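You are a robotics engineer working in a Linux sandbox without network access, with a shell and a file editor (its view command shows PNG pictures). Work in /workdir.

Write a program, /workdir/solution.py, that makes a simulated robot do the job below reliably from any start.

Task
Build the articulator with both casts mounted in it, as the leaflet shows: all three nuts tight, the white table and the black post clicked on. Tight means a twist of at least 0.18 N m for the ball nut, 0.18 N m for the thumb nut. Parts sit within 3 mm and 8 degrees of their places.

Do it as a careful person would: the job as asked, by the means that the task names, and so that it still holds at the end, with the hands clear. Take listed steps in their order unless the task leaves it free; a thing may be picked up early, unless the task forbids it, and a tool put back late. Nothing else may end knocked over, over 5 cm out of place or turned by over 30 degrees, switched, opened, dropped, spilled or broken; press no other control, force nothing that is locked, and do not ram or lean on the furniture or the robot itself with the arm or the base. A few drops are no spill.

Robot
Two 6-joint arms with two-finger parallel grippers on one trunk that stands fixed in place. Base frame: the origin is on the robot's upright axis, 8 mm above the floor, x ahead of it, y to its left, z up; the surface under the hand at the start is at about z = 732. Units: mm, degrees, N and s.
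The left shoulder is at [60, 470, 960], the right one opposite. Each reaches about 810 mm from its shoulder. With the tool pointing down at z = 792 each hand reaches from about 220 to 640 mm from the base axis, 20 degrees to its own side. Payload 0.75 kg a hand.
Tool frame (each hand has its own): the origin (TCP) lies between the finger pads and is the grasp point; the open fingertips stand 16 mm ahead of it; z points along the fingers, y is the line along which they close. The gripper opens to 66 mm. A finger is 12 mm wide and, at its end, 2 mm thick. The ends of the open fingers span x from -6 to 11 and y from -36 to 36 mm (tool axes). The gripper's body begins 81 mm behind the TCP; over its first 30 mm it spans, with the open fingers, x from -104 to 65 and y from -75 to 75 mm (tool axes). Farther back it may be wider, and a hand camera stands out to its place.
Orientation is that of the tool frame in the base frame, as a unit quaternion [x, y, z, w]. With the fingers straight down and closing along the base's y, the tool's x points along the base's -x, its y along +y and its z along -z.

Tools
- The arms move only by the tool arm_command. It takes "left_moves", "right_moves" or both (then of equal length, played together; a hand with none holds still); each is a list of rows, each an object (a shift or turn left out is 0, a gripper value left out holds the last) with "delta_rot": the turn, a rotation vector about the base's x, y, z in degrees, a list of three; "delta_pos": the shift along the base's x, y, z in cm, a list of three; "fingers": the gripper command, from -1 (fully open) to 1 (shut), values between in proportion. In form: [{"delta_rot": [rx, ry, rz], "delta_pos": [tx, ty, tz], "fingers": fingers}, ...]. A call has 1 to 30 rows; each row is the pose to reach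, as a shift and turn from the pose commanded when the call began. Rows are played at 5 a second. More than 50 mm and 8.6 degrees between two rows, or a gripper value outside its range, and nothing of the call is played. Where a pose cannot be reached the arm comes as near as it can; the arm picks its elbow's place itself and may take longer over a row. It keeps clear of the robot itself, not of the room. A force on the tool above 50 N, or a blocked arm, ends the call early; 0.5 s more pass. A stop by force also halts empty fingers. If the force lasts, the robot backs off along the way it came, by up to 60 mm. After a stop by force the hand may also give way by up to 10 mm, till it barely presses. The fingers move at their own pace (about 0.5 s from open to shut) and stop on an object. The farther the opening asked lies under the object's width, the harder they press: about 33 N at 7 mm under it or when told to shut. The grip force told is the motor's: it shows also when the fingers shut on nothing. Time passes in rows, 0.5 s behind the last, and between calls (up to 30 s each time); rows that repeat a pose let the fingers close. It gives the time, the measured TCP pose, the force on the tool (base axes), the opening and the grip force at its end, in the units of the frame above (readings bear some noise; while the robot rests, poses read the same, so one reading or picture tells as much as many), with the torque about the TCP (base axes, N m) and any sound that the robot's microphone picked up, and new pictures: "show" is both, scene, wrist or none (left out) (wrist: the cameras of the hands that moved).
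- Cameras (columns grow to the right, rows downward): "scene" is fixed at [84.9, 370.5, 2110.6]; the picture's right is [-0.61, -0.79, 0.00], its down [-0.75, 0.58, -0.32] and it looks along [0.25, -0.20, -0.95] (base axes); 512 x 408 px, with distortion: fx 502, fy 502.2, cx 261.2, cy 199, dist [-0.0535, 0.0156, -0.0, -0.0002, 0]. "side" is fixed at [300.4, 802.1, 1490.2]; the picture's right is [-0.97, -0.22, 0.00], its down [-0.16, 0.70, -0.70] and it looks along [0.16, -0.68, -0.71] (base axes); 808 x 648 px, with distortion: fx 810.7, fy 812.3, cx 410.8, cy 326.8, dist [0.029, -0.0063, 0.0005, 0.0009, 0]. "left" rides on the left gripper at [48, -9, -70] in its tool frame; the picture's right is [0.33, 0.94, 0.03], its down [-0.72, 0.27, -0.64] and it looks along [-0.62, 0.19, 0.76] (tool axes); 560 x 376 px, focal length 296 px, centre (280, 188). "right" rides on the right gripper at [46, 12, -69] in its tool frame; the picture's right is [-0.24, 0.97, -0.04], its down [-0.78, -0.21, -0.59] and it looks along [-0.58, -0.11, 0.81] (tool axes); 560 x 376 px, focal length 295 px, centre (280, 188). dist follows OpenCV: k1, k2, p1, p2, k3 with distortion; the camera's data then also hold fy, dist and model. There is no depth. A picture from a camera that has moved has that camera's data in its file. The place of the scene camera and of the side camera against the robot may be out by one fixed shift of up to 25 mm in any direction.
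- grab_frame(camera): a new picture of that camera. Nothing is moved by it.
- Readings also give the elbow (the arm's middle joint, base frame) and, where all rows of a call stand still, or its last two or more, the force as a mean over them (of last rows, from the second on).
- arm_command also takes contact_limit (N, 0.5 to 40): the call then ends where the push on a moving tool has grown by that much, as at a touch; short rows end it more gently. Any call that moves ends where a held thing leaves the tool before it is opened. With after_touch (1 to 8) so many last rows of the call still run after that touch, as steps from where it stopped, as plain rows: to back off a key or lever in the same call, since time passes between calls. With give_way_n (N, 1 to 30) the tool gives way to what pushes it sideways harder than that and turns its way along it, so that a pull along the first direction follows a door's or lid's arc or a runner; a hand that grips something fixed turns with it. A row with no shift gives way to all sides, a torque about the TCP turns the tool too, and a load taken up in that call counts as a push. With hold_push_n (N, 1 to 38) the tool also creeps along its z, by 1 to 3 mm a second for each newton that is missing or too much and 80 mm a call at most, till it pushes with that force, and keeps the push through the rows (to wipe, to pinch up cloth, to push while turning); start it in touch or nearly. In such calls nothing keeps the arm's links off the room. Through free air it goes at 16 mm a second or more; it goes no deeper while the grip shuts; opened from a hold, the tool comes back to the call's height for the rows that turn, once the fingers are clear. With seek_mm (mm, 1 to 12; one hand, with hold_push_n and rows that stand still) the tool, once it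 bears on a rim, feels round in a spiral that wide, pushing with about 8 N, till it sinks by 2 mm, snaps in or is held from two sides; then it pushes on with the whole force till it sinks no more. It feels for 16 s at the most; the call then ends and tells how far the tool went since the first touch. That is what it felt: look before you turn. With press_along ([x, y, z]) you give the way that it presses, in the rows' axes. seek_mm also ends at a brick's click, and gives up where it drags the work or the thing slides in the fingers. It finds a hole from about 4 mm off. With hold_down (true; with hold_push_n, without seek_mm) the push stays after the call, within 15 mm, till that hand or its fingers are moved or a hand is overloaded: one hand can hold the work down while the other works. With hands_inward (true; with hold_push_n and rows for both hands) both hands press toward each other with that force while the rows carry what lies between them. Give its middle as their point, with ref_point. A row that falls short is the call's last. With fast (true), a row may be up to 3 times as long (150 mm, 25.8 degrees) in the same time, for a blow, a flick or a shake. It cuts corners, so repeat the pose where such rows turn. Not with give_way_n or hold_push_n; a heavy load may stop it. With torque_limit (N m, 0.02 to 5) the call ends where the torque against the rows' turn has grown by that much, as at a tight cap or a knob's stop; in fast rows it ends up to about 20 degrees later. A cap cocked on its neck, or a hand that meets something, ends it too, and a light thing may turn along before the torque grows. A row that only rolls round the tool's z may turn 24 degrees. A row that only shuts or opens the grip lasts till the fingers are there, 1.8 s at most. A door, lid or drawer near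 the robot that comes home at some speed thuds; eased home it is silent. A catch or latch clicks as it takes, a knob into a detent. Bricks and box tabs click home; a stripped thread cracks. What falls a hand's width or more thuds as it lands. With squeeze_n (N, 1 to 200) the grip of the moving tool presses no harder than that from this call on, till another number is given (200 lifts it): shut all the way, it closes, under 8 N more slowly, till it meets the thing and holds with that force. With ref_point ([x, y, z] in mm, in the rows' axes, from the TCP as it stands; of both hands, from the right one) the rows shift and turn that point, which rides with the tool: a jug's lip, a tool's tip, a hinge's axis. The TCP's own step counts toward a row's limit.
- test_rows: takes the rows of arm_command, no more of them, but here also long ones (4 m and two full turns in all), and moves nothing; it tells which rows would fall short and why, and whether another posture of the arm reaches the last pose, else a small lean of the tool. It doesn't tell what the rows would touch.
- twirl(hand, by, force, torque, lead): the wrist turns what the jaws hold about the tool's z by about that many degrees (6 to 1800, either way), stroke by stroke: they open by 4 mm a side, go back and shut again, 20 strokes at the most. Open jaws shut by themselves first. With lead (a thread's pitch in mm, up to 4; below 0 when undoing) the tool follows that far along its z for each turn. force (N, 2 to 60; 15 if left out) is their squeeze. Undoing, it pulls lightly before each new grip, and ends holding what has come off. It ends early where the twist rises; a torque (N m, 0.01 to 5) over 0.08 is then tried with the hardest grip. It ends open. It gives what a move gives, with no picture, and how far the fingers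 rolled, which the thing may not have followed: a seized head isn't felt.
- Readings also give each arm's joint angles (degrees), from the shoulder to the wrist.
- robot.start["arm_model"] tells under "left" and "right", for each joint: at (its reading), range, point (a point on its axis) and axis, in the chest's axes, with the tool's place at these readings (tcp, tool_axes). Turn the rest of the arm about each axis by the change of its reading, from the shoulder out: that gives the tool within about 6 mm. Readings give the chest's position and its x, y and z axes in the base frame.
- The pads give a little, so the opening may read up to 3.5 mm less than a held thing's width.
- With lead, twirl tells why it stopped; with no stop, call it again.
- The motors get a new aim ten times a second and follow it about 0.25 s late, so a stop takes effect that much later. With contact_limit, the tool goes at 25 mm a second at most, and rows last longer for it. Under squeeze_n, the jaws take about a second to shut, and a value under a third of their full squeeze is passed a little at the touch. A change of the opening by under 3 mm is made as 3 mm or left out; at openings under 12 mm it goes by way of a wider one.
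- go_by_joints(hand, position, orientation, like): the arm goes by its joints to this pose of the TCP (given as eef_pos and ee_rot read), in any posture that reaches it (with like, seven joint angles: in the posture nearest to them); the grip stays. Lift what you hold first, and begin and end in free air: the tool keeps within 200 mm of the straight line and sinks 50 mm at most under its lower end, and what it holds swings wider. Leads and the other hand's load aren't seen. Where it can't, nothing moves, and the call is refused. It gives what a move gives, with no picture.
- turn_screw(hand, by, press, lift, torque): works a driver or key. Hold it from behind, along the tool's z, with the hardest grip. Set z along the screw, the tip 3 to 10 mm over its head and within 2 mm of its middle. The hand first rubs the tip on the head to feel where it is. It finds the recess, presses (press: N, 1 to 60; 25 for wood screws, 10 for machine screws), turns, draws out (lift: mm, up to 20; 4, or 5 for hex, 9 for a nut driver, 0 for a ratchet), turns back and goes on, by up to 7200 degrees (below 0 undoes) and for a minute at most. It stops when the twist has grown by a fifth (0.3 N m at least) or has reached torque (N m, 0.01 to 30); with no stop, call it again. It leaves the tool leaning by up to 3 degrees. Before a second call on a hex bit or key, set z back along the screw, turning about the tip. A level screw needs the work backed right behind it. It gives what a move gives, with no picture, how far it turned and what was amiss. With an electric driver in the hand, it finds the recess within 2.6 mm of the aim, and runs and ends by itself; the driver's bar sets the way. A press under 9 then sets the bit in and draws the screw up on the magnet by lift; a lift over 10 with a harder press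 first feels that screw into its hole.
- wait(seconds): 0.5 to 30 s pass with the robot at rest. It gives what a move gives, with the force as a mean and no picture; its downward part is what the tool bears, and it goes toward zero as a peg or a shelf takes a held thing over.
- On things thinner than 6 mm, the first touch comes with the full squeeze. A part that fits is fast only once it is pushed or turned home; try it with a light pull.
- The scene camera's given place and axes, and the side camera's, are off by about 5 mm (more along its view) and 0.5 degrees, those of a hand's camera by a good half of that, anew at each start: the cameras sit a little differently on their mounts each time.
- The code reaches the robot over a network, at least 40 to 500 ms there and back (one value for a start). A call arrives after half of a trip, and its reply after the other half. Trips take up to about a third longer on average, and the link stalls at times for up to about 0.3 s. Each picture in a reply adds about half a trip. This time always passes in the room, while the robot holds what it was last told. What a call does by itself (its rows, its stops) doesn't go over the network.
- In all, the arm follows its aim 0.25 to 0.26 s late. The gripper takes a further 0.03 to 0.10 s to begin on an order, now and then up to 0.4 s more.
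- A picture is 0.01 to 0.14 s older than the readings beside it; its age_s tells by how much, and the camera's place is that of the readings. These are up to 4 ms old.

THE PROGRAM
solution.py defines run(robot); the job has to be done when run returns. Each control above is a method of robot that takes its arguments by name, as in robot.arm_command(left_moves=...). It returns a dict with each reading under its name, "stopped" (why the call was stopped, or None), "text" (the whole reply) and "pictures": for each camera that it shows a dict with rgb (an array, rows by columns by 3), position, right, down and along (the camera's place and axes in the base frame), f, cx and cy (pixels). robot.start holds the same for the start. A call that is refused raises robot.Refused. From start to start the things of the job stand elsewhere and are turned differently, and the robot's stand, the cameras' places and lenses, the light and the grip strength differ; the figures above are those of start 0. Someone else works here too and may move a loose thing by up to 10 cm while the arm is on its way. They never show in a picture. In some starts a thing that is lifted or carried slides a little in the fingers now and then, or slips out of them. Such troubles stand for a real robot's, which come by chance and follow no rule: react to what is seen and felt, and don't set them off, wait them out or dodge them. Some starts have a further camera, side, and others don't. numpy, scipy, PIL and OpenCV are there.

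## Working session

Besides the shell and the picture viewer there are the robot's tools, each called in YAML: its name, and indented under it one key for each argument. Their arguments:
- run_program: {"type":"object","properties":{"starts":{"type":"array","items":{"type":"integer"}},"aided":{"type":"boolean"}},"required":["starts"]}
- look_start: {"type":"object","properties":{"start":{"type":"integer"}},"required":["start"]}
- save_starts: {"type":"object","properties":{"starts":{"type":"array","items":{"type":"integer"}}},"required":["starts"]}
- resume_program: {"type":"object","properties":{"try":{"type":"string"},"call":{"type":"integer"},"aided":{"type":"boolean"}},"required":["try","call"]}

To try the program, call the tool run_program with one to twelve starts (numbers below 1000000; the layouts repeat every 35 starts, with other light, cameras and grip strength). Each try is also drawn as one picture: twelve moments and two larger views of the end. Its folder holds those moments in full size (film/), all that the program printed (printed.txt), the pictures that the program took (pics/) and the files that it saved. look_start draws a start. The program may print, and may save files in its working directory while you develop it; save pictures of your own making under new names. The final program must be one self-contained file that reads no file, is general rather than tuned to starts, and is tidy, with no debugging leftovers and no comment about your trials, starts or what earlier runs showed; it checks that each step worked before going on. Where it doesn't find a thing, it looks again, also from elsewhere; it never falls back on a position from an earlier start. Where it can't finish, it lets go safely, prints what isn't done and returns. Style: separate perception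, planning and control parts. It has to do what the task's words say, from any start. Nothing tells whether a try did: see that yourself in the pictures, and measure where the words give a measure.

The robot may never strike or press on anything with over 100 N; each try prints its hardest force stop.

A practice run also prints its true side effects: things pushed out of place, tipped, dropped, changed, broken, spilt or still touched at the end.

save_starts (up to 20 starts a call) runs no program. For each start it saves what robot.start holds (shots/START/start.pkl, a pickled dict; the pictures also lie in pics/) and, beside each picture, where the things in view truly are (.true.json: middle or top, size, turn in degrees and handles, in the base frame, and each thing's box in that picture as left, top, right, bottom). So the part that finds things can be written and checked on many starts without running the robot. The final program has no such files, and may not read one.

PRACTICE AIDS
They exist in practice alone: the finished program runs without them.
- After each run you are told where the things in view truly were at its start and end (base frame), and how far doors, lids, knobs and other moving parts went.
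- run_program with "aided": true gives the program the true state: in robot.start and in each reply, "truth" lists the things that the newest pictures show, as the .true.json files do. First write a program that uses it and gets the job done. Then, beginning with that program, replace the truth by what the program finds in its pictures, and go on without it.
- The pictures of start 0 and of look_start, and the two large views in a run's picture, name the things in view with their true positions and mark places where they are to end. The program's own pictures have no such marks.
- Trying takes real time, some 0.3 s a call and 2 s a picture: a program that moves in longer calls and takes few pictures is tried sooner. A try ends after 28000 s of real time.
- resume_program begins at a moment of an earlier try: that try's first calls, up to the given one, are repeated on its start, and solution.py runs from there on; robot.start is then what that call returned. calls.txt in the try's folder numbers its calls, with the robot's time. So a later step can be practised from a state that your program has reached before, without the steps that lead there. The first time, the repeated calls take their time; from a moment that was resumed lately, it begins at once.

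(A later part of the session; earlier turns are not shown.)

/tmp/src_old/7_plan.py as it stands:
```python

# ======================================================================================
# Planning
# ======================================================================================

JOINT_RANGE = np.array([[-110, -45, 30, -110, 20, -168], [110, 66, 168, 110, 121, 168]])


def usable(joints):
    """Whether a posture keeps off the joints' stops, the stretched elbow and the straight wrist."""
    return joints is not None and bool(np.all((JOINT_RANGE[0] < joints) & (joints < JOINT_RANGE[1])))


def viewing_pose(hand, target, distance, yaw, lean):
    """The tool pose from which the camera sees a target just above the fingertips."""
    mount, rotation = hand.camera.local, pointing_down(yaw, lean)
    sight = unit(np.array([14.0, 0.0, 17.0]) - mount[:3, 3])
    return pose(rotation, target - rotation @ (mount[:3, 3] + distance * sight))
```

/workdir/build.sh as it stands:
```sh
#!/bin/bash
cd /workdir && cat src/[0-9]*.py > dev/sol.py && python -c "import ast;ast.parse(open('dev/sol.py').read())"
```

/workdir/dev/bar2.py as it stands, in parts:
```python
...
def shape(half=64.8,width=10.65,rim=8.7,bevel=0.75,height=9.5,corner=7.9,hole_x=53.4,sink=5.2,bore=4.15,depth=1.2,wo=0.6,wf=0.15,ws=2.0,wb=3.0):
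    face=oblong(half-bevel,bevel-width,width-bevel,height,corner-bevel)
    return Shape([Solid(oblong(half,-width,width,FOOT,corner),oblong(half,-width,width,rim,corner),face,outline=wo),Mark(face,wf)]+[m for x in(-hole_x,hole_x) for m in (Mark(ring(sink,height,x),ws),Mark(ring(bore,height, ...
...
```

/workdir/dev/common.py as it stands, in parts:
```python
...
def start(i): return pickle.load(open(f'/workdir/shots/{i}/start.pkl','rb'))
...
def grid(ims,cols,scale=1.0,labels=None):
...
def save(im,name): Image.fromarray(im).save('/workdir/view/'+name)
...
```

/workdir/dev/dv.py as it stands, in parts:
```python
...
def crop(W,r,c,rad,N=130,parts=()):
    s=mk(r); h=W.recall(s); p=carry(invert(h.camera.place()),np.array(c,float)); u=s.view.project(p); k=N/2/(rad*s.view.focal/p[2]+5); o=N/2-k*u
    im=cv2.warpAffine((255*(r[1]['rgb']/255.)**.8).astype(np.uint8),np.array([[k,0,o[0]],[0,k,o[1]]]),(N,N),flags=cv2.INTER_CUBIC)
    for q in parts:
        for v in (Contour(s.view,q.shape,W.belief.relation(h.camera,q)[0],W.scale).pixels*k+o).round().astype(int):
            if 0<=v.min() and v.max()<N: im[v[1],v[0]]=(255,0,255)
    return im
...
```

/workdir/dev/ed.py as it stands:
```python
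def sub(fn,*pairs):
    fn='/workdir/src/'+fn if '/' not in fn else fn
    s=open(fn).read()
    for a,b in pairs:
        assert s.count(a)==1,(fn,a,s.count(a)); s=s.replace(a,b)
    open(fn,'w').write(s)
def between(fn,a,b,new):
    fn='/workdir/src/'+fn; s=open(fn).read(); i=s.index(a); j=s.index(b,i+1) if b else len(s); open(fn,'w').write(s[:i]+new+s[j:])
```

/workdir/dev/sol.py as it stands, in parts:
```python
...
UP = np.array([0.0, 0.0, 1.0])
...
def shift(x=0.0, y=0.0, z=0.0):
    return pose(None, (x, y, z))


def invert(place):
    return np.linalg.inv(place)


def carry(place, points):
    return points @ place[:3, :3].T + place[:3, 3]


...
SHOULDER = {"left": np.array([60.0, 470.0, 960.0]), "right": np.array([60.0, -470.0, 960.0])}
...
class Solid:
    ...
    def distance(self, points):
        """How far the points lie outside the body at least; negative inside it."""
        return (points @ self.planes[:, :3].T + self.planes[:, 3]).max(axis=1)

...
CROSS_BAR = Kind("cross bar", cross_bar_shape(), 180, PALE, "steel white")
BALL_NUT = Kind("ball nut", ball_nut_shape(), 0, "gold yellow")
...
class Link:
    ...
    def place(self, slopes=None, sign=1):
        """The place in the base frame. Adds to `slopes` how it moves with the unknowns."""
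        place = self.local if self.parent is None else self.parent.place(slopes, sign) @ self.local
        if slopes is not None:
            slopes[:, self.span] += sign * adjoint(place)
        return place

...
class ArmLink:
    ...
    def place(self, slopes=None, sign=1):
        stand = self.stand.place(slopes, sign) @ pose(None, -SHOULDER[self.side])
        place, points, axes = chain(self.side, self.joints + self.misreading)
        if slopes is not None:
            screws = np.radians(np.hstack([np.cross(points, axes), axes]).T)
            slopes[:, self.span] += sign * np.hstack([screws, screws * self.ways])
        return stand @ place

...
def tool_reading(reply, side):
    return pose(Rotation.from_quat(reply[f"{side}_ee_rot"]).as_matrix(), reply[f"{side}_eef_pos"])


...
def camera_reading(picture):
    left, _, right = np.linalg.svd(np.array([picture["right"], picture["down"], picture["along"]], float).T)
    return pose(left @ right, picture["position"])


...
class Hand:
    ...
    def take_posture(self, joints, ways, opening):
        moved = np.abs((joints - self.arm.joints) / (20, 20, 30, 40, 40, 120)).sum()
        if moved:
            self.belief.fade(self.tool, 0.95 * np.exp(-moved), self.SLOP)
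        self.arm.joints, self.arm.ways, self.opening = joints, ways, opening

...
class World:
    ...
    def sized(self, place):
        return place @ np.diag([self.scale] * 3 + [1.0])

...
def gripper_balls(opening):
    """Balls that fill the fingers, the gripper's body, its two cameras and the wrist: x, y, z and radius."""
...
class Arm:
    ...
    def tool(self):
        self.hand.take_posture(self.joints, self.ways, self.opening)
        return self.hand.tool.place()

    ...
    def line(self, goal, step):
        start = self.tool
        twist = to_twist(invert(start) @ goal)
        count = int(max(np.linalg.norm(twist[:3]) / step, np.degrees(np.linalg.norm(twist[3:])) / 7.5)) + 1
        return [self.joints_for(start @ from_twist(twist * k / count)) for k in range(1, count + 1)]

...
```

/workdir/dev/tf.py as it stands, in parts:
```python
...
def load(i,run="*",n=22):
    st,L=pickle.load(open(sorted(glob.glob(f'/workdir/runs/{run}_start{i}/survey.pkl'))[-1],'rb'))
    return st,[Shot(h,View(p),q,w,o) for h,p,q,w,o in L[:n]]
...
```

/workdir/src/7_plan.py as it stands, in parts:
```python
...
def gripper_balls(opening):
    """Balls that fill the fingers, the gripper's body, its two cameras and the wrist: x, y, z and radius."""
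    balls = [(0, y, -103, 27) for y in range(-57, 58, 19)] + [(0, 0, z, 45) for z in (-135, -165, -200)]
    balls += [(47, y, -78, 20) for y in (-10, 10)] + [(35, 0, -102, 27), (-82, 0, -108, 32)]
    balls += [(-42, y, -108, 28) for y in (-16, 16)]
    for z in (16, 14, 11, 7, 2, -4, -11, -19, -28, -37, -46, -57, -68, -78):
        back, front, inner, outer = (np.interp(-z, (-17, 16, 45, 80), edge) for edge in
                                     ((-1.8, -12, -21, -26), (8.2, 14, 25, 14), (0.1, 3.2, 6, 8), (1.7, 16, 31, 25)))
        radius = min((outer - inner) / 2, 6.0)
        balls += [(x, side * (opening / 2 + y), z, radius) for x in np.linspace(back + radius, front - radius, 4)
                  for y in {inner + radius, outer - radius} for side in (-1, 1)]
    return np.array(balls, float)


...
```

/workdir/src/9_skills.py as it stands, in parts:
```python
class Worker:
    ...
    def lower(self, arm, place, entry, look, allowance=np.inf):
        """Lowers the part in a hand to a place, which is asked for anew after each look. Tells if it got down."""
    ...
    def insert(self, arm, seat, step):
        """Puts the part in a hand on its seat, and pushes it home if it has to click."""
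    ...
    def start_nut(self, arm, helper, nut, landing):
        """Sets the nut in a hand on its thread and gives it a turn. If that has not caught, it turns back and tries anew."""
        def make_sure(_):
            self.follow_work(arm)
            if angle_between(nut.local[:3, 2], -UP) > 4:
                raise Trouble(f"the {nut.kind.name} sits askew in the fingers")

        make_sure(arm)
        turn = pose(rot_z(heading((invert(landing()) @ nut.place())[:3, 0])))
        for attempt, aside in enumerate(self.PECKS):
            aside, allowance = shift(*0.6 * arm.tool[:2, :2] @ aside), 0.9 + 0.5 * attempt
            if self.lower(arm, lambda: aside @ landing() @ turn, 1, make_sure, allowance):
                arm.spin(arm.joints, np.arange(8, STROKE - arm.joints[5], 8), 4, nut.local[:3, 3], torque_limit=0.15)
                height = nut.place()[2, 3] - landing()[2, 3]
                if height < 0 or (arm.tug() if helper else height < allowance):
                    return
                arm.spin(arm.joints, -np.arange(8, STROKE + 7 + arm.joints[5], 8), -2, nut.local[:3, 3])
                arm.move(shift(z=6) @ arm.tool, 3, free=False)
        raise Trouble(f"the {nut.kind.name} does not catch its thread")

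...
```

View /workdir/view/a.png

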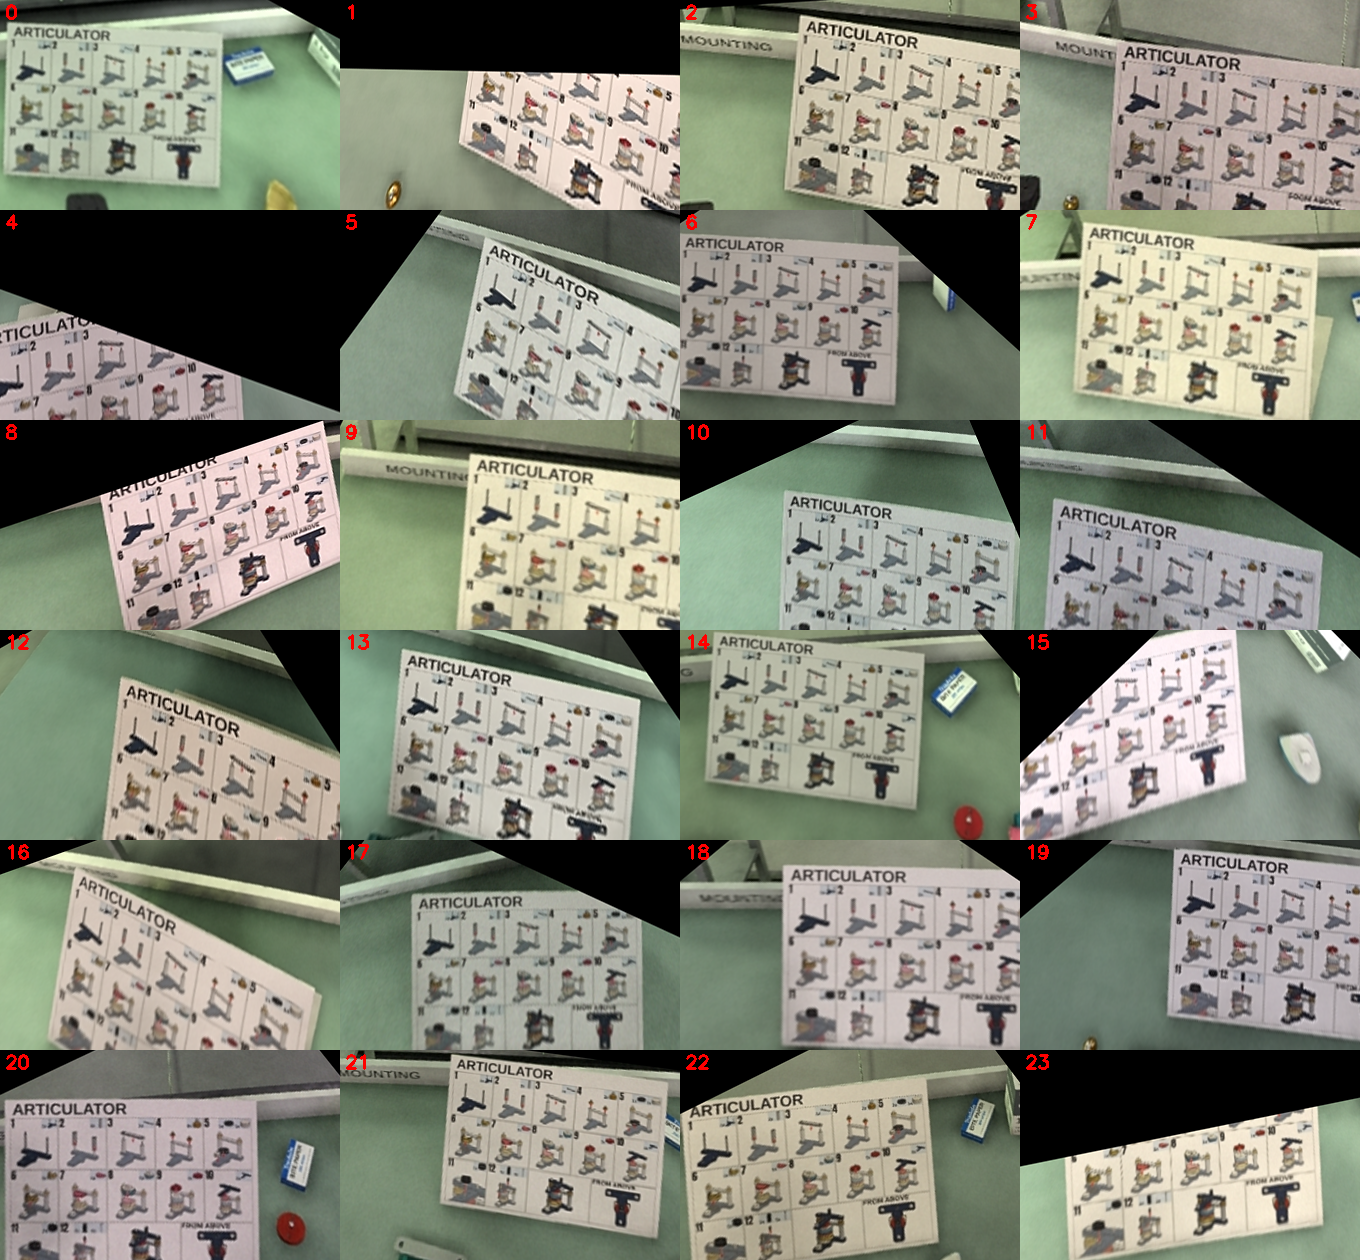

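```bash
cd /workdir && grep -n "DUMP == white\|DUMP == yellow" runs/041_start157/log.txt; a=$(grep "DUMP == white" runs/041_start157/log.txt | head -1 | awk '{print $1}'); W=150 ./lg 1_start157 $a $((a+45)) "look frame\|^ *bel\|work" | head -60; for d in runs/041_*; do echo -n "${d#*start}: "; awk '/DUMP ==/{s=$4" "$5} / wiggle /{w[s]++} /lower False/{p[s]++} /tug/{t[s]++} END{for(k in w) printf "%s wig %d; ",k,w[k]; for(k in p) printf "%s peck %d; ",k,p[k]; for(k in t) printf "%s tug %d; ",k,t[k]; print ""}' $d/log.txt; done
```

```text
324: 429 DUMP == white table t 1106.0 real 2139
382: 497 DUMP == white table t 1253.0 real 2419
408: 517 DUMP == yellow cast t 1298.0 real 2472
 429 look black plate 0.29 bel (301.1 -38.8 758.8) y14 t0.9 | d (1.9 1.8 0.2) y14 t0 inframe (0.5 0.1 15.3) loc (0.1 -0.4 14.5)
 429 DUMP == white table t 1106 real 2139
 429 pick left white table lean -15 tilt -13 q [-60. 32. 111. -25. 23. -80.]
 431 look white table 0.52 bel (255.6 58.5 743.1) y1 t0 | d (2.4 2.5 -0.1) y-9 t0
 432 look white table 0.50 bel (255.5 58.4 743.1) y-0 t0 | d (2.5 2.6 -0.1) y-9 t0
 432 settle (0.3 1.5 -1)
 433 settle (-0.5 0.1 0)
 434 shut 29.3 F(-4.5 8 5) T05 w28.5 tip(255.1 57.2 743.8)
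 435 burden 0 
 435 look white table 0.18 bel (254.8 56.8 774.7) y-0 t2.5 | d (2.2 2.2 -1.7) y-9 t0
 435 insert
 435 hover
 436 look white table 0.12 bel (314.4 -91.5 798) y-15 t0.3 | d (3.6 2.5 -2) y-24 t2
 437 look white table 0.13 bel (314.2 -91.7 771.4) y-15 t0.1 | d (2.8 1.7 -1.4) y-24 t2
 443 settle (-0.9 0.7 -0.1)
 444 wiggle F(-13.9 27.2 15.8) T0.02 w28.1 tip(314.9 -94.1 765.9)
 445 wiggled F(-11.3 18.3 7.7) T0.14 w28.1 tip(313.4 -92.8 763.6)
 447 lower False (0.2 -1.6 9.2) lean -18 tilt -13 F(3.8 -7.4 -5.4) T0.04 w28.5 tip(314.6 -93.8 766.2)
 448 look white table 0.17 bel (314.1 -92.9 769.9) y-15 t0.5 | d (2.9 1.9 -1.9) y-24 t2
 454 settle (0.2 -0.8 -0.3)
 455 wiggle F(-9.2 19.6 15.2) T-0.12 w28.1 tip(314.5 -93.5 765.2)
 456 wiggled F(-12.1 24 11.2) T0.13 w28.1 tip(313.7 -92.8 763.7)
 458 lower False (0.1 -1.7 10.1) lean -17 tilt -13 F(3.4 -4.6 -5.7) T0.07 w28.5 tip(314.6 -93.9 767)
 459 look white table 0.14 bel (312 -93.1 771.3) y-15 t0.3 | d (3 2.1 -1.3) y-24 t2
 460 settle (-0.2 0.4 0.1)
 461 wiggle F(-3.4 11.2 16.2) T0.03 w28.1 tip(313.6 -93.3 764.6)
 462 wiggled F(-12.5 22.9 10.8) T0 w28.1 tip(313.5 -93 763.4)
 464 lower False (1.7 -0.4 10.8) lean -17 tilt -13 F(2.4 -4.7 -6) T0.08 w28.1 tip(314.6 -93.6 767.6)
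 465 look white table 0.15 bel (315.9 -90.8 771.1) y-16 t0.2 | d (3.1 1.8 -2.1) y-24 t2
 468 settle (0.5 0.1 0.4)
 469 wiggle F(-2 4 14.4) T06 w28.1 tip(317.4 -94.1 766.4)
 470 wiggled F(-13.5 19.7 8.6) T0.19 w28.1 tip(313.7 -92.9 763.9)
 472 lower False (-0.7 -3.8 13.8) lean -18 tilt -14 F(8.4 -12.9 -5.3) T0.07 w28.1 tip(315.4 -95 770.5)
 473 look white table 0.14 bel (313.6 -91.3 772.2) y-15 t0.1 | d (3.4 2.3 -1.2) y-24 t2
126: white table wig 1; black plate wig 1; ball nut wig 4; ball nut peck 2; 
135: white table wig 1; black plate wig 1; ball nut wig 1; 
137: white table wig 1; 
138: black plate wig 1; 
143: 
151: wax bite wig 1; 
155: ball nut wig 3; ball nut peck 3; ball nut tug 1; 
157: white table wig 7; ball nut wig 3; upper arm wig 1; white table peck 6; ball nut peck 3; upper arm peck 1; 
```

```bash
cd /workdir && awk '$1>=436 && $1<=448' runs/041_start157/aims.txt | cut -c1-170; W=150 ./lg 1_start157 495 517 "look frame\|^ *bel\|work" | head -40; rm -f view/a.png; python - <<'EOF'
from PIL import Image
import glob
fs=['runs/041_start157/o0437_work.jpg','runs/041_start157/o0446_white.jpg']
import os
fs=[f if os.path.exists(f) else sorted(glob.glob(f[:24]+'*'))[0] for f in fs]
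W=Image.new('RGB',(1400,470))
for i,f in enumerate(fs): W.paste(Image.open(f).resize((700,470)),(700*(i%2),470*(i//2)))
W.save('view/a.png')
EOF
```

```text
436 1 1 -60.31 53.65 53.75 -17.3 58.94 -80.15 -60.26 53.77 54.41 -17.19 58.42 -81.8 2.2 -2.9 3.6 0.24 0.07 -0.06 0.0 1129.3
437 1 1 -60.63 56.23 53.29 -17.49 56.18 -79.03 -60.5 56.32 54.62 -17.3 55.91 -80.9 -5.6 11.6 2.1 0.19 0.09 0.0 0.0 1131.1
438 1 1 -60.71 56.57 53.33 -17.37 55.77 -79.01 -60.57 56.72 54.61 -17.29 55.59 -80.8 -7.6 13.6 3.7 0.15 0.07 -0.05 0.0 1132.6
439 1 1 -60.51 56.6 53.27 -17.38 55.86 -78.91 -60.58 56.72 54.61 -17.29 55.6 -80.7 -7.2 12.9 3.7 0.14 0.03 -0.06 0.0 1133.8
440 1 1 -60.49 56.62 53.22 -17.4 55.89 -78.83 -60.57 57.02 54.1 -17.29 55.59 -80.7 -9.4 16.2 3.1 -0.16 -0.14 0.08 0.0 1135.0
441 1 1 -60.48 53.81 54.26 -17.41 55.91 -78.76 -60.57 56.92 54.13 -17.29 56.22 -80.5 9.7 -17.6 -5.5 0.15 0.17 -0.04 0.0 1136.3
442 1 1 -60.46 53.79 54.33 -17.42 55.75 -79.28 -60.57 56.89 54.14 -17.29 56.14 -80.7 4.3 -10.2 -5.5 -0.05 -0.1 -0.01 0.0 1137.5
443 1 1 -60.44 53.77 54.4 -17.44 55.64 -78.81 -60.57 56.58 54.91 -17.29 55.42 -80.4 11.5 -18.3 -4.9 0.2 0.12 -0.02 0.0 1138.7
444 1 1 -60.42 57.86 53.31 -17.74 54.51 -78.77 -60.43 57.02 54.4 -17.91 55.09 -80.6 -13.9 27.2 15.8 0.22 0.04 0.02 0.0 1140.8
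445 1 1 -60.18 58.47 51.2 -17.34 57.4 -77.39 -60.51 58.15 52.29 -17.2 57.52 -79.6 -11.3 18.3 7.7 0.07 -0.09 0.14 0.0 1146.8
446 1 1 -60.51 56.47 54.29 -17.73 54.49 -78.78 -60.41 57.21 54.01 -17.7 55.6 -79.6 6.1 -6.1 11.5 0.74 0.57 -0.47 0.0 1148.7
447 1 1 -60.44 53.99 53.37 -17.67 55.9 -78.6 -60.44 57.12 54.1 -17.71 55.49 -80.2 3.8 -7.4 -5.4 -0.12 0.01 0.04 0.0 1150.1
448 1 1 -60.62 53.47 54.21 -17.26 56.14 -80.09 -60.44 56.79 54.06 -17.61 56.07 -80.9 8.4 -14.6 -6.0 -0.21 -0.09 0.05 0.0 1151.3
 497 look white table 0.44 bel (422.2 -9.2 743) y-0 t0 | d (2.8 2.2 0) y-8 t0
 497 DUMP == white table t 1253 real 2419
 498 look black plate 0.19 bel (300.7 -38.7 758.3) y14 t0.5 | d (2.3 1.7 0.7) y14 t0 inframe (0.5 0.1 15.3) loc (-0.1 -0.2 14.1)
 498 pick left white table lean 15 tilt -0 q [-53. 55. 62. -0. 48. 11.]
 499 look white table 0.32 bel (422.2 -9.2 742.9) y-0 t0 | d (2.8 2.2 0.1) y-8 t0
 500 look white table 0.38 bel (422.2 -8.8 742.9) y-0 t0 | d (2.8 1.8 0.1) y-8 t0
 500 settle (-0.1 1 0.1)
 501 settle (0.7 -0.1 0.1)
 502 shut 29.3 F(-8.2 11 2.6) T0.02 w28.1 tip(424.1 -10.7 740.8)
 503 burden 0 
 503 look white table 0.12 bel (422.9 -10.4 772.9) y-0 t0.9 | d (3.1 2.4 -0.9) y-9 t0
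 503 insert
 503 hover
 504 look white table 0.03 bel (313.6 -91.6 799.2) y-30 t0.2 | d (2.4 1.6 -0.2) y-39 t1
 505 look white table 0.04 bel (313.6 -90.5 771.3) y-30 t1.1 | d (2.4 0.5 -0.3) y-39 t1
 511 settle (-0.6 -0.7 1.2)
 512 wiggle F(0.2 1.8 12.5) T03 w28.1 tip(314.4 -94.3 760.3)
 513 !! heard: snap
 513 wiggled F(-9.4 17.3 7.8) T0.03 w28.1 tip(313.9 -93.4 755.9)
 514 lower True (-0.8 1.6 1.5) lean 15 tilt 0 F(8.9 -16.1 -0.5) T04 w28.1 tip(313.7 -93.5 756.1)
 514 push_home
 514 let_go
 517 look white table 0.29 bel (314.1 -91.3 758.2) y-31 t0.7 | d (1.9 1.3 -0.2) y-39 t0 inframe (0.3 -53.9 15.3) loc (0 -53.9 15.6)
 517 DUMP == yellow cast t 1298 real 2472
 517 pick right yellow cast lean 0 tilt 10 q [ 14. 54. 60. 1. 75. -86.]Traceback (most recent call last):
  File "<stdin>", line 5, in <module>
IndexError: list index out of range
```

View /workdir/view/a.png

```text
The path /workdir/view/a.png does not exist. Please provide a valid path.
```

```bash
cd /workdir/dev && cat > /tmp/t.py <<'EOF'
import sys; sys.path.insert(0,'/workdir/dev')
from tf import *
W,raw,idx,T=pickle.load(open(sorted(glob.glob('/workdir/runs/041_start157/w0448_0.pkl'))[-1],'rb'))
h=W.hands['left']; h.take_posture(np.array([-60.41,57.21,54.01,-17.7,55.6,-79.6]),raw[3],28); tool=h.tool.place(); B=gripper_balls(28); P=carry(tool,B[:,:3])
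for p in W.parts:
    L=carry(invert(W.sized(p.place())),P); g=np.min([s.distance(L)-B[:,3] for s in p.shape.solids],axis=0)
    if g.min()<25: print(p.kind.name,round(g.min(),1),B[g.argmin()],'top in tool',carry(invert(tool)@W.sized(p.place()),p.shape.height*UP))
EOF
OPENBLAS_NUM_THREADS=1 python /tmp/t.py; cd ..; ls runs/041_start157/film; rm -f view/a.png; python - <<'EOF'
from PIL import Image
import glob
W=Image.new('RGB',(1400,470))
W.paste(Image.open(sorted(glob.glob('runs/041_start157/o0448*'))[0]).resize((700,470)),(0,0))
f=sorted(glob.glob('runs/041_start157/film/*'))[8]; im=Image.open(f); print(f,im.size); W.paste(im.crop((150,100,360,241)).resize((700,470),Image.BICUBIC),(700,0))
W.save('view/a.png')
EOF
```

```text
frame 9.5 [ 1.7 15.2 16.   1. ] top in tool [  9.4  36.2 -64.3]
black plate 10.0 [-3.1 18.9  2.   3.3] top in tool [-10.5  51.8  -0.5]
cross bar 8.7 [   0.   57. -103.   27.] top in tool [ -5.8  88.  -73.6]
ball nut 13.3 [   0.   57. -103.   27.] top in tool [ -47.6   65.3 -109.9]
white table -1.0 [  4.6 -15.2  16.    1. ] top in tool [ 4.9 -1.3 11.1]
00_0s.png
01_35s.png
02_116s.png
03_213s.png
04_299s.png
05_427s.png
06_664s.png
07_919s.png
08_1134s.png
09_1329s.png
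10_1640s.png
11_1888s.png
runs/041_start157/film/08_1134s.png (640, 400)
```

View /workdir/view/a.png

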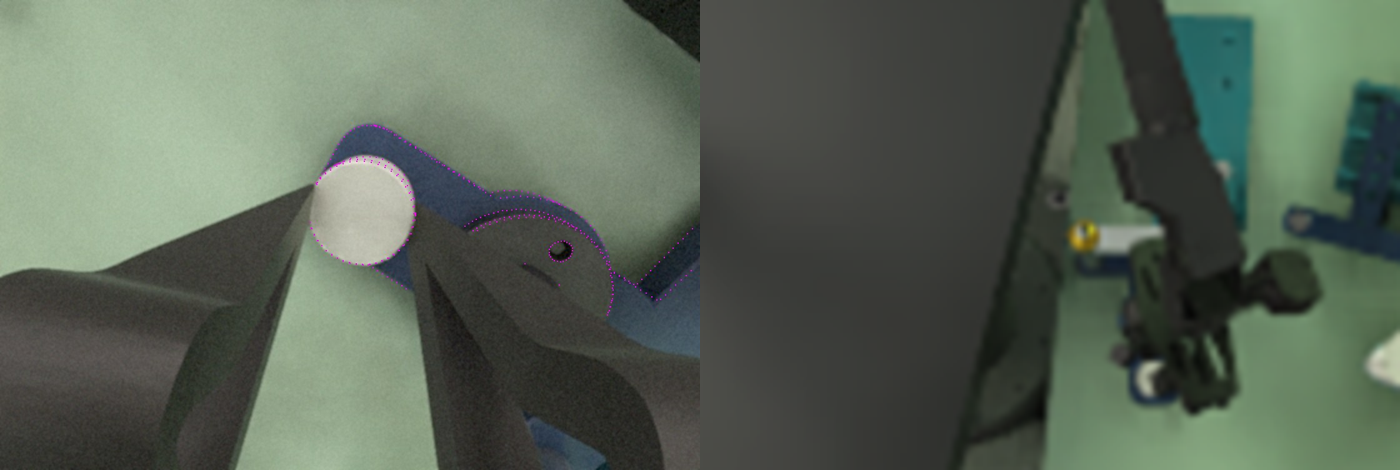

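```bash
cd /workdir/dev && cat >> /tmp/t.py <<'EOF'
for x in (-30,-22,-15,0,15):
    b=np.array([[x,66,-90.]]); P=carry(tool,b)
    print(x,[(p.kind.name,round(min(s.distance(carry(invert(W.sized(p.place())),P))[0] for s in p.shape.solids)-10,1)) for p in W.parts if p.kind in(CROSS_BAR,BALL_NUT)])
EOF
OPENBLAS_NUM_THREADS=1 python /tmp/t.py | tail -5; cd ..; rm -f view/a.png; cat > /tmp/g.py <<'EOF'
import sys; sys.path.insert(0,'/workdir/dev')
from tf import *
R=[]
for i in range(35):
    st=pickle.load(open(f'/workdir/shots/{i}/start.pkl','rb'))
    for cam in ('side','scene'):
        if cam not in st['pictures']: continue
        p=st['pictures'][cam]; C=invert(camera_reading(p))
        for s in SHOULDER:
            T=C@tool_reading(st,s); c=carry(T,np.array([0,0,-100.])); u=p['f']*c[:2]/c[2]+(p['cx'],p['cy']); k=p['f']/c[2]; H,Wd=p['rgb'].shape[:2]
            if 110*k<u[0]<Wd-110*k and 110*k<u[1]<H-110*k: R.append((k,i,p,T,u))
R.sort(key=lambda r:-r[0]); ims=[]
for k,i,p,T,u in R[:6]:
    z=460/(300*k); o=230-z*u; im=cv2.warpAffine((255*(p['rgb']/255.)**.45).astype(np.uint8),np.array([[z,0,o[0]],[0,z,o[1]]]),(460,460),flags=cv2.INTER_CUBIC)
    box=np.array(list(product((-27,27),(-75,75),(-81,-125.)))); c=carry(T,box); q=((p['f']*c[:,:2]/c[:,2:]+(p['cx'],p['cy']))*z+o).astype(int)
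    for a in range(8):
        for b in range(a):
            if (box[a]!=box[b]).sum()==1: cv2.line(im,tuple(q[a]),tuple(q[b]),(255,0,255),1)
    ims.append(im)
save(grid(ims,3,1),'a.png')
EOF
cd dev; OPENBLAS_NUM_THREADS=1 python /tmp/g.py
```

```text
-30 [('cross bar', np.float64(3.0)), ('ball nut', np.float64(0.5)), ('ball nut', np.float64(63.3))]
-22 [('cross bar', np.float64(5.4)), ('ball nut', np.float64(8.0)), ('ball nut', np.float64(56.2))]
-15 [('cross bar', np.float64(7.4)), ('ball nut', np.float64(14.6)), ('ball nut', np.float64(50.0))]
0 [('cross bar', np.float64(11.7)), ('ball nut', np.float64(28.8)), ('ball nut', np.float64(37.3))]
15 [('cross bar', np.float64(16.0)), ('ball nut', np.float64(42.9)), ('ball nut', np.float64(29.5))]
```

View /workdir/view/a.png

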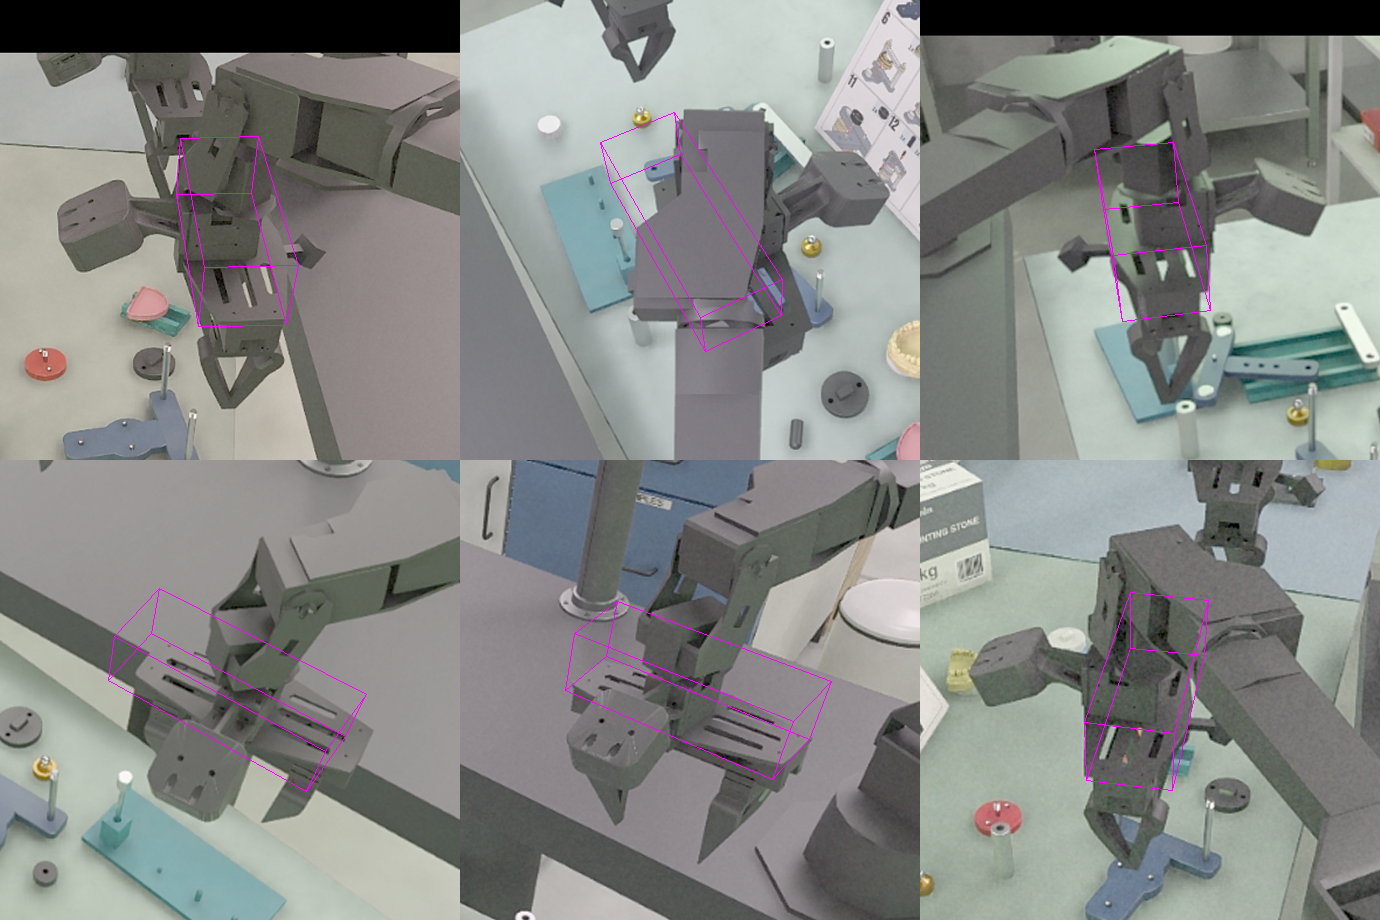

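```bash
cd /workdir && python - <<'EOF'
import sys; sys.path.insert(0,'/workdir/dev')
from ed import *
sub('7_plan.py',('''    balls += [(-42, y, -108, 28) for y in (-16, 16)]
''','''    balls += [(-42, y, -108, 28) for y in (-16, 16)] + [(x, y, -86, 8) for x in (-23, 23) for y in (-70, -48, 48, 70)]
'''))
EOF
./build.sh; for s in 126 155 157; do echo == $s; W=130 ./lg 1_start$s 0 9999 | awk '/DUMP == ball/{p=1} /DUMP == black plate/{p=0} p&&/ screw/{q=1} p&&q&&/lower|wiggle|tug|spin|settle/{print} p&&/ shut /{q=0}' | cut -c1-120; done
```

```text
== 126
 181 settle (0.3 0.7 1.6)
 190 settle (-0.3 0.1 0.7)
 191 wiggle F(-1.1 -1.5 8.7) T02 w23.6 tip(445 -173.5 831.6)
 192 wiggled F(-12.2 -6.8 4.5) T0.05 w23.6 tip(445.2 -173.5 831.4)
 193 lower True (0.1 0 0.6) lean 0 tilt 0 F(2.3 1.6 14.5) T07 w23.6 tip(445.2 -173.2 831)
 196 spin True 164 F(-0.4 0.6 3.8) T0.03 w23.6 tip(444.9 -173.8 829.4)
 201 settle (0.4 0.1 1.6)
 338 settle (-0.3 0.1 0.1)
 348 settle (0.1 0.3 0.9)
 349 wiggle F(-3.6 -5.3 10.6) T0 w23.6 tip(339.8 -173.3 835.1)
 350 wiggled F(-7 -4 3.3) T0.09 w23.6 tip(339.8 -173.1 835.1)
 352 lower False (2.8 1.5 6.3) lean -1 tilt -0 F(2.2 2.1 -4.8) T0 w23.6 tip(340.9 -172.5 838.5)
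 354 settle (0.1 0.2 -0.6)
 355 wiggle F(-3.2 -2.1 14.3) T0.04 w23.6 tip(338.9 -173.1 834.2)
 356 wiggled F(-7.3 -5.5 4.4) T0.11 w23.6 tip(338.9 -173.1 834)
 358 lower False (0.7 0.9 6.2) lean 1 tilt 0 F(3.4 3.1 -4.9) T06 w23.6 tip(339.4 -172.6 838.1)
 365 settle (0.8 -1 0.8)
 366 wiggle F(-0.1 -3 15.5) T0.03 w23.6 tip(339.5 -173.6 834.4)
 367 wiggled F(-8.3 -4.3 4.8) T0.05 w23.6 tip(339.4 -173.6 834.2)
 368 lower True (0.7 -0.2 0.7) lean 1 tilt -0 F(2.3 1.3 14.9) T08 w23.6 tip(339.8 -173.4 833)
 371 spin True 163 F(3.9 4.7 9.5) T0.09 w23.6 tip(339.2 -173.1 831.7)
 376 settle (0.1 0.1 -0.3)
== 155
 140 settle (-0.1 -0.5 -0.2)
 149 settle (0 0.5 1.2)
 150 wiggle F(1.1 2.3 9.9) T0.04 w24.1 tip(303.9 95.1 843.6)
 151 wiggled F(-9.8 14.2 7.8) T0.01 w24.1 tip(304.5 95 843.7)
 153 lower False (-0.3 -0.2 5.7) lean -0 tilt 0 F(-0.5 0.9 -6.3) T0.01 w24.1 tip(304.1 95.4 848)
 160 settle (-0.1 0.3 0)
 161 lower True (-0.4 -0.3 1.3) lean 0 tilt 0 F(0.2 -0.7 13.6) T0 w24.1 tip(304 95.2 843.6)
 164 spin True 163 F(0.3 2 2.9) T0.12 w24.1 tip(304 95.1 842.5)
 165 tug True F(1.9 -2 -20.4) T03 w24.1 tip(303.4 95.5 843.5)
 170 settle (0.2 -0.3 0.5)
 251 settle (0.4 0.6 0.4)
 256 settle (-0.1 0 0.9)
 257 wiggle F(-1.6 3.2 5.2) T0.03 w24.5 tip(412.7 97.9 842.7)
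 258 wiggled F(-11.7 12.2 6.8) T0.07 w24.5 tip(412.9 97.8 842.8)
 260 lower False (-0.8 1 3.6) lean 0 tilt -0 F(-1.5 0.9 -5.2) T01 w24.5 tip(411.9 98.7 845)
 264 settle (-0.1 0.2 -0.7)
 265 wiggle F(2.2 -1.7 11.6) T01 w24.5 tip(412.5 98.4 843.1)
 266 wiggled F(-12.7 12.4 6.8) T0.01 w24.5 tip(412.7 98.3 843)
 268 lower False (-0.1 0.3 3) lean -1 tilt -0 F(-0.5 -0.1 -6.1) T0 w24.5 tip(412.3 98.6 844.5)
 270 settle (-0.5 0.2 -0.2)
 271 lower True (0.2 0.6 1.7) lean -1 tilt -0 F(-0.4 1.3 8.2) T03 w24.5 tip(413 98.1 843.2)
 274 spin True 162 F(-0.7 1.6 2.1) T0.11 w24.5 tip(412.3 98.1 841.1)
 282 settle (0 -0.3 -1.5)
== 157
 136 settle (0.1 -0.7 -1.2)
 144 settle (0.3 -0.1 -0.9)
 145 wiggle F(2.5 -6.3 15.9) T0.06 w24.6 tip(235.7 1.5 838.3)
 146 wiggled F(3.1 -14.6 1.9) T0.05 w24.6 tip(235.7 1.3 838.5)
 148 lower False (0.3 -1.2 3) lean -0 tilt 1 F(-0.6 2.5 -6.7) T0.01 w24.6 tip(235.6 0.9 840)
 150 settle (-0.3 0.1 -1.1)
 151 lower True (0.1 -0.4 1.4) lean -1 tilt 1 F(2.8 -5.8 15.2) T0.07 w24.6 tip(235.4 1.7 838.4)
 154 spin True 164 F(-1.3 1.9 4.8) T0.02 w24.6 tip(235.1 1.7 835.9)
 159 settle (-0.4 0.1 1.1)
 264 settle (-0.5 0.1 0.1)
 269 settle (0 0.4 -1)
 270 wiggle F(4.6 -5.8 14.8) T0.03 w23.8 tip(339.7 28.7 837.9)
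 271 wiggled F(-13.1 16.9 6.4) T0.08 w23.8 tip(339.9 28.5 838)
 273 lower False (-0.5 0.1 3.5) lean 1 tilt 0 F(1.1 -3.7 -5.6) T0.02 w23.8 tip(339.4 28.6 839.8)
 275 settle (-0.1 0 -1.2)
 276 wiggle F(-2.4 1.8 6.7) T0.07 w23.8 tip(339.5 28.5 837.9)
 277 wiggled F(-9.6 13.6 5.6) T0.07 w23.8 tip(339.7 28.3 837.9)
 279 lower False (-0.5 -0.6 5.4) lean 1 tilt 0 F(2.4 -5.7 -5.5) T01 w23.8 tip(339.2 28.4 841.9)
 285 settle (-0.1 -0.1 0.4)
 286 lower True (-0.3 -0.3 1.6) lean 1 tilt 1 F(3 -3.2 12.4) T03 w23.8 tip(339.8 27.7 838)
 289 spin True 162 F(-0.1 2 3.1) T0.05 w23.8 tip(339.7 27.6 836.3)
 294 settle (0.1 0.4 -1)
```

```bash
cd /workdir && python - <<'EOF'
import sys; sys.path.insert(0,'/workdir/dev')
from ed import *
sub('9_skills.py',('''            aside, allowance = shift(*0.6 * arm.tool[:2, :2] @ aside), 0.9 + 0.5 * attempt
            if self.lower(arm, lambda: aside @ landing() @ turn, 1, make_sure, allowance):
''','''            aside = shift(*0.6 * arm.tool[:2, :2] @ aside)
            if self.lower(arm, lambda: aside @ landing() @ turn, 1, make_sure, 1.3 + 0.5 * attempt):
'''),('else height < allowance):','else height < 1):'))
EOF
./build.sh; cat src/3_fit.py; for m in pyflakes flake8 black ruff pycodestyle pylint; do python -c "import $m" 2>/dev/null && echo have $m; done; awk 'length>120' dev/sol.py | wc -l
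```

```text
# ======================================================================================
# Perception
# ======================================================================================

# Colours as lightness, redness and yellowness relative to the bench's, each with its spread.
TINTS = {"bench": ((-0.05, 0.0, 0.0), (0.25, 0.035, 0.035)), "shade": ((-0.55, 0.0, 0.0), (0.2, 0.04, 0.04)),
         "floor": ((-0.1, 0.2, 0.06), (0.35, 0.05, 0.07)), "teal": ((-0.55, -0.55, -0.36), (0.4, 0.17, 0.12)),
         "navy": ((-0.64, -0.11, -0.4), (0.25, 0.09, 0.12)), "sky": ((-0.1, -0.1, -0.2), (0.25, 0.08, 0.07)),
         "black": ((-1.15, 0.09, -0.03), (0.28, 0.06, 0.055)), "steel": ((0.0, 0.1, -0.045), (0.3, 0.045, 0.035)),
         "white": ((0.42, 0.11, 0.0), (0.22, 0.05, 0.05)), "gold": ((-0.4, 0.33, 0.9), (0.5, 0.14, 0.35)),
         "yellow": ((-0.02, 0.24, 0.48), (0.25, 0.08, 0.16)), "red": ((-0.6, 1.15, 0.57), (0.27, 0.28, 0.28)),
         "pink": ((-0.05, 0.73, 0.2), (0.2, 0.14, 0.14))}


def colour_of(rgb):
    red, green, blue = np.moveaxis(np.log(rgb + 10), -1, 0)
    return np.stack([(red + green + blue) / 3, red - green, (red + green) / 2 - blue], axis=-1)


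class View:
    """One picture of a hand camera, prepared for finding edges and colours."""

    def __init__(self, picture):
        self.image = cv2.GaussianBlur(np.asarray(picture["rgb"], np.float32), (0, 0), 0.6)
        self.focal = picture["f"]
        self.centre = np.array([picture["cx"], picture["cy"]]) - 0.5
        self.size = np.array(self.image.shape[1::-1])
        tones = np.log(cv2.GaussianBlur(self.image, (0, 0), 0.7) + 25)
        across, down = (cv2.Sobel(tones, -1, *order, scale=0.125) for order in ((1, 0), (0, 1)))
        xx, xy, yy = (cv2.transform(a * b, np.ones((1, 3))) for a, b in ((across, across), (across, down), (down, down)))
        self.grain = cv2.merge([xx - yy, 2 * xy]) / (xx + yy + 0.05 ** 2)[..., None]
        self.soft_grain = cv2.GaussianBlur(self.grain, (0, 0), 1.6)
        self.tints = None

    def tint(self, names, bench_colour):
        """How likely each pixel has one of these tints. A hole is a small spot darker than its rim."""
        if self.tints is None:
            colours = colour_of(self.image) - bench_colour
            odds = [(1 + cv2.transform((colours - np.float32(mean)) ** 2, 1 / np.square([width])) / 6) ** -5
                    for mean, width in TINTS.values()]
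            self.tints = dict(zip(TINTS, np.uint8(255 * np.array(odds) / (sum(odds) + 0.003))))
            rims = cv2.morphologyEx(colours[..., 0], cv2.MORPH_CLOSE, np.ones((21, 21)))
            self.tints["hole"] = np.uint8(255 * np.clip(1.6 * (rims - colours[..., 0]) - 0.3, 0, 1))
        return sum(self.tints[name] / np.float32(255) for name in names)

    def silhouette(self, shape, place, behind=None):
        """The pixels of a shape's solids, or of those alone that hide one of the points `behind`."""
        mask, back = np.zeros(self.image.shape[:2], np.uint8), invert(place)
        for solid in shape.solids:
            corners = carry(place, solid.corners)
            if corners[:, 2].max() > 10 and (behind is None or solid.hides(carry(back, behind), back[:3, 3], 0.0).any()):
                cv2.fillConvexPoly(mask, cv2.convexHull(np.int32(8 * self.project(corners))), 1, shift=3)
        return mask

    def project(self, points):
        return self.focal * points[..., :2] / np.maximum(points[..., 2:], 1.0) + self.centre

    def contains(self, pixels, margin=3):
        return np.all((pixels > margin) & (pixels < self.size - 1 - margin), axis=-1)

    @staticmethod
    def read(layer, pixels):
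        return cv2.remap(layer, pixels.astype(np.float32), None, cv2.INTER_LINEAR, borderMode=cv2.BORDER_REPLICATE)


def hidden(points, screens):
    """Which points (camera axes) lie behind one of the screens, each a shape, its place and a margin."""
    result = np.zeros(len(points), bool)
    for shape, place, margin in screens:
        back = invert(place)
        local = carry(back, points)
        for solid in shape.solids:
            result |= solid.hides(local, back[:3, 3], margin)
    return result


class Contour:
    """The edge samples of a shape that show in a view, and how they move when the shape does."""

    def __init__(self, view, shape, place, scale, screens=()):
        sized = place @ np.diag([scale, scale, scale, 1.0])
        weights = shape.weights_from(invert(place)[:3, 3] / scale)
        index = np.flatnonzero(weights)
        index = index[~hidden(carry(sized, shape.surface[index]), [(shape, sized, -0.05)])]
        points = carry(sized, shape.points[index])
        worth = weights[index] * np.linalg.norm(shape.steps[index], axis=1)
        shown = (points[:, 2] > 20) & view.contains(view.project(points))
        shown[shown] = ~hidden(points[shown], screens)
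        self.share = worth[shown].sum() / max(worth.sum(), 1e-9)
        self.view, self.index, self.kinds = view, index[shown], weights[index[shown]]
        self.points, self.steps = scale * shape.points[self.index], scale * shape.steps[self.index]
        self.move_to(place)

    def move_to(self, place):
        seen = carry(place, self.points)
        self.pixels = self.view.project(seen)
        lens = np.zeros((len(seen), 2, 3))
        lens[:, 0, 0] = lens[:, 1, 1] = 1
        lens[:, :, 2] = -seen[:, :2] / seen[:, 2:]
        by_shift = (self.view.focal / seen[:, 2])[:, None, None] * lens @ place[:3, :3]
        self.motion = np.concatenate([by_shift, np.cross(self.points[:, None], by_shift)], axis=2)
        steps = np.einsum("nij,nj->ni", by_shift, self.steps)
        self.weights = self.kinds * np.linalg.norm(steps, axis=1)
        self.tangents = unit(steps)
        self.normals = self.tangents[:, ::-1] * (1, -1)

    def search(self, covariance, random):
        """The likely twist that lays the contour best on the picture's edges, and its score."""
        pick = np.searchsorted(np.cumsum(self.weights), (np.arange(110) + 0.5) / 110 * self.weights.sum())
        x, y = self.normals[pick].T
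        wanted = (np.column_stack([x * x - y * y, 2 * x * y]).ravel() / len(pick)).astype(np.float32)
        root = np.linalg.cholesky(covariance + 1e-10 * np.eye(6))
        ways, reach, axes = np.linalg.svd(self.motion[pick].reshape(-1, 6) @ root, full_matrices=False)
        ways, reach = (ways * reach).T, reach / np.sqrt(len(pick))
        count = int(np.clip(3 * np.prod(np.maximum(1, 1.6 * reach)), 30, 5000))
        tries = random.uniform(-2.7, 2.7, (count, 6)) * np.minimum(1, reach)
        tries[0] = 0
        for layer, keep, step in ((self.view.soft_grain, 12, 1.2), (self.view.grain, 5, 0.6), (self.view.grain, 1, 0.0)):
            pixels = self.pixels[pick] + (tries @ ways).reshape(len(tries), -1, 2)
            scores = self.view.read(layer, pixels).reshape(len(tries), -1) @ wanted - 0.004 * np.sum(tries ** 2, axis=1)
            best = tries[np.argsort(-scores)[:keep]]
            jitter = random.normal(size=(40, len(best), 6)) * np.minimum(step / (reach + 1e-9), reach)
            tries = np.vstack([best, *(best + jitter)])
        return root @ axes.T @ best[0], scores.max()

    def measure(self, window):
        """The distance from each sample to the nearest clear edge across it, and how clear that edge is."""
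        offsets = np.arange(-5.0, 5.01, 0.5)
        line = self.pixels[:, None] + offsets[:, None] * self.normals[:, None]
        colours = sum(self.view.read(self.view.image, line + k * self.tangents[:, None]) for k in (-1, 0, 1)) / 3
        slopes = np.linalg.norm(colours[:, 3:] - colours[:, :-3], axis=2) / 1.5
        middle, offsets = slopes[:, 1:-1], offsets[1:-4] + 0.75
        contrast = middle / (colours.mean(axis=(1, 2))[:, None] + 25)
        peaks = (middle >= slopes[:, :-2]) & (middle > slopes[:, 2:])
        rows = np.arange(len(line))
        best = np.argmax(peaks * contrast / (contrast + 0.1) * np.exp(-0.5 * (offsets / window) ** 2), axis=1)
        before, top, after = slopes[rows, best], slopes[rows, best + 1], slopes[rows, best + 2]
        gaps = offsets[best] + 0.25 * np.clip((after - before) / np.maximum(2 * top - before - after, 1e-6), -1, 1)
        contrast = contrast[rows, best] * peaks[rows, best]
        return gaps, contrast ** 2 / (contrast ** 2 + 0.04 ** 2)


@dataclass
class Fit:
    """A shape's place in a camera's axes, as one picture shows it."""

    place: np.ndarray
    information: np.ndarray
    pull: np.ndarray
    quality: float
    share: float


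def fit_shape(view, shape, place, covariance, scale, screens, random):
    """Lays a shape's edges on the picture's, starting from a place that is known to within `covariance`."""
    contour = Contour(view, shape, place, scale, screens)
    if contour.weights.sum() < 15:
        return None
    twist = contour.search(covariance, random)[0]
    found = place @ from_twist(twist)
    if np.abs(contour.motion @ twist).max() > 3:
        contour = Contour(view, shape, found, scale, screens)
        if contour.weights.sum() < 15:
            return None
    prior = np.linalg.inv(covariance + 1e-10 * np.eye(6))
    for window in (2.0, 1.4, 1.0, 0.8):
        contour.move_to(found)
        gaps, clear = contour.measure(window + 0.4)
        agree = clear / (1 + (gaps / window) ** 2) ** 2
        slopes = np.einsum("ni,nij->nj", contour.normals, contour.motion)
        weighted = slopes.T * contour.weights * agree * 0.5
        information, pull = weighted @ slopes, weighted @ gaps
        twist = to_twist(invert(place) @ found)
        found = found @ from_twist(np.linalg.solve(information + prior, pull - prior @ twist))
    return Fit(found, information, pull + information @ twist, np.average(agree, weights=contour.weights), contour.share)

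74
```

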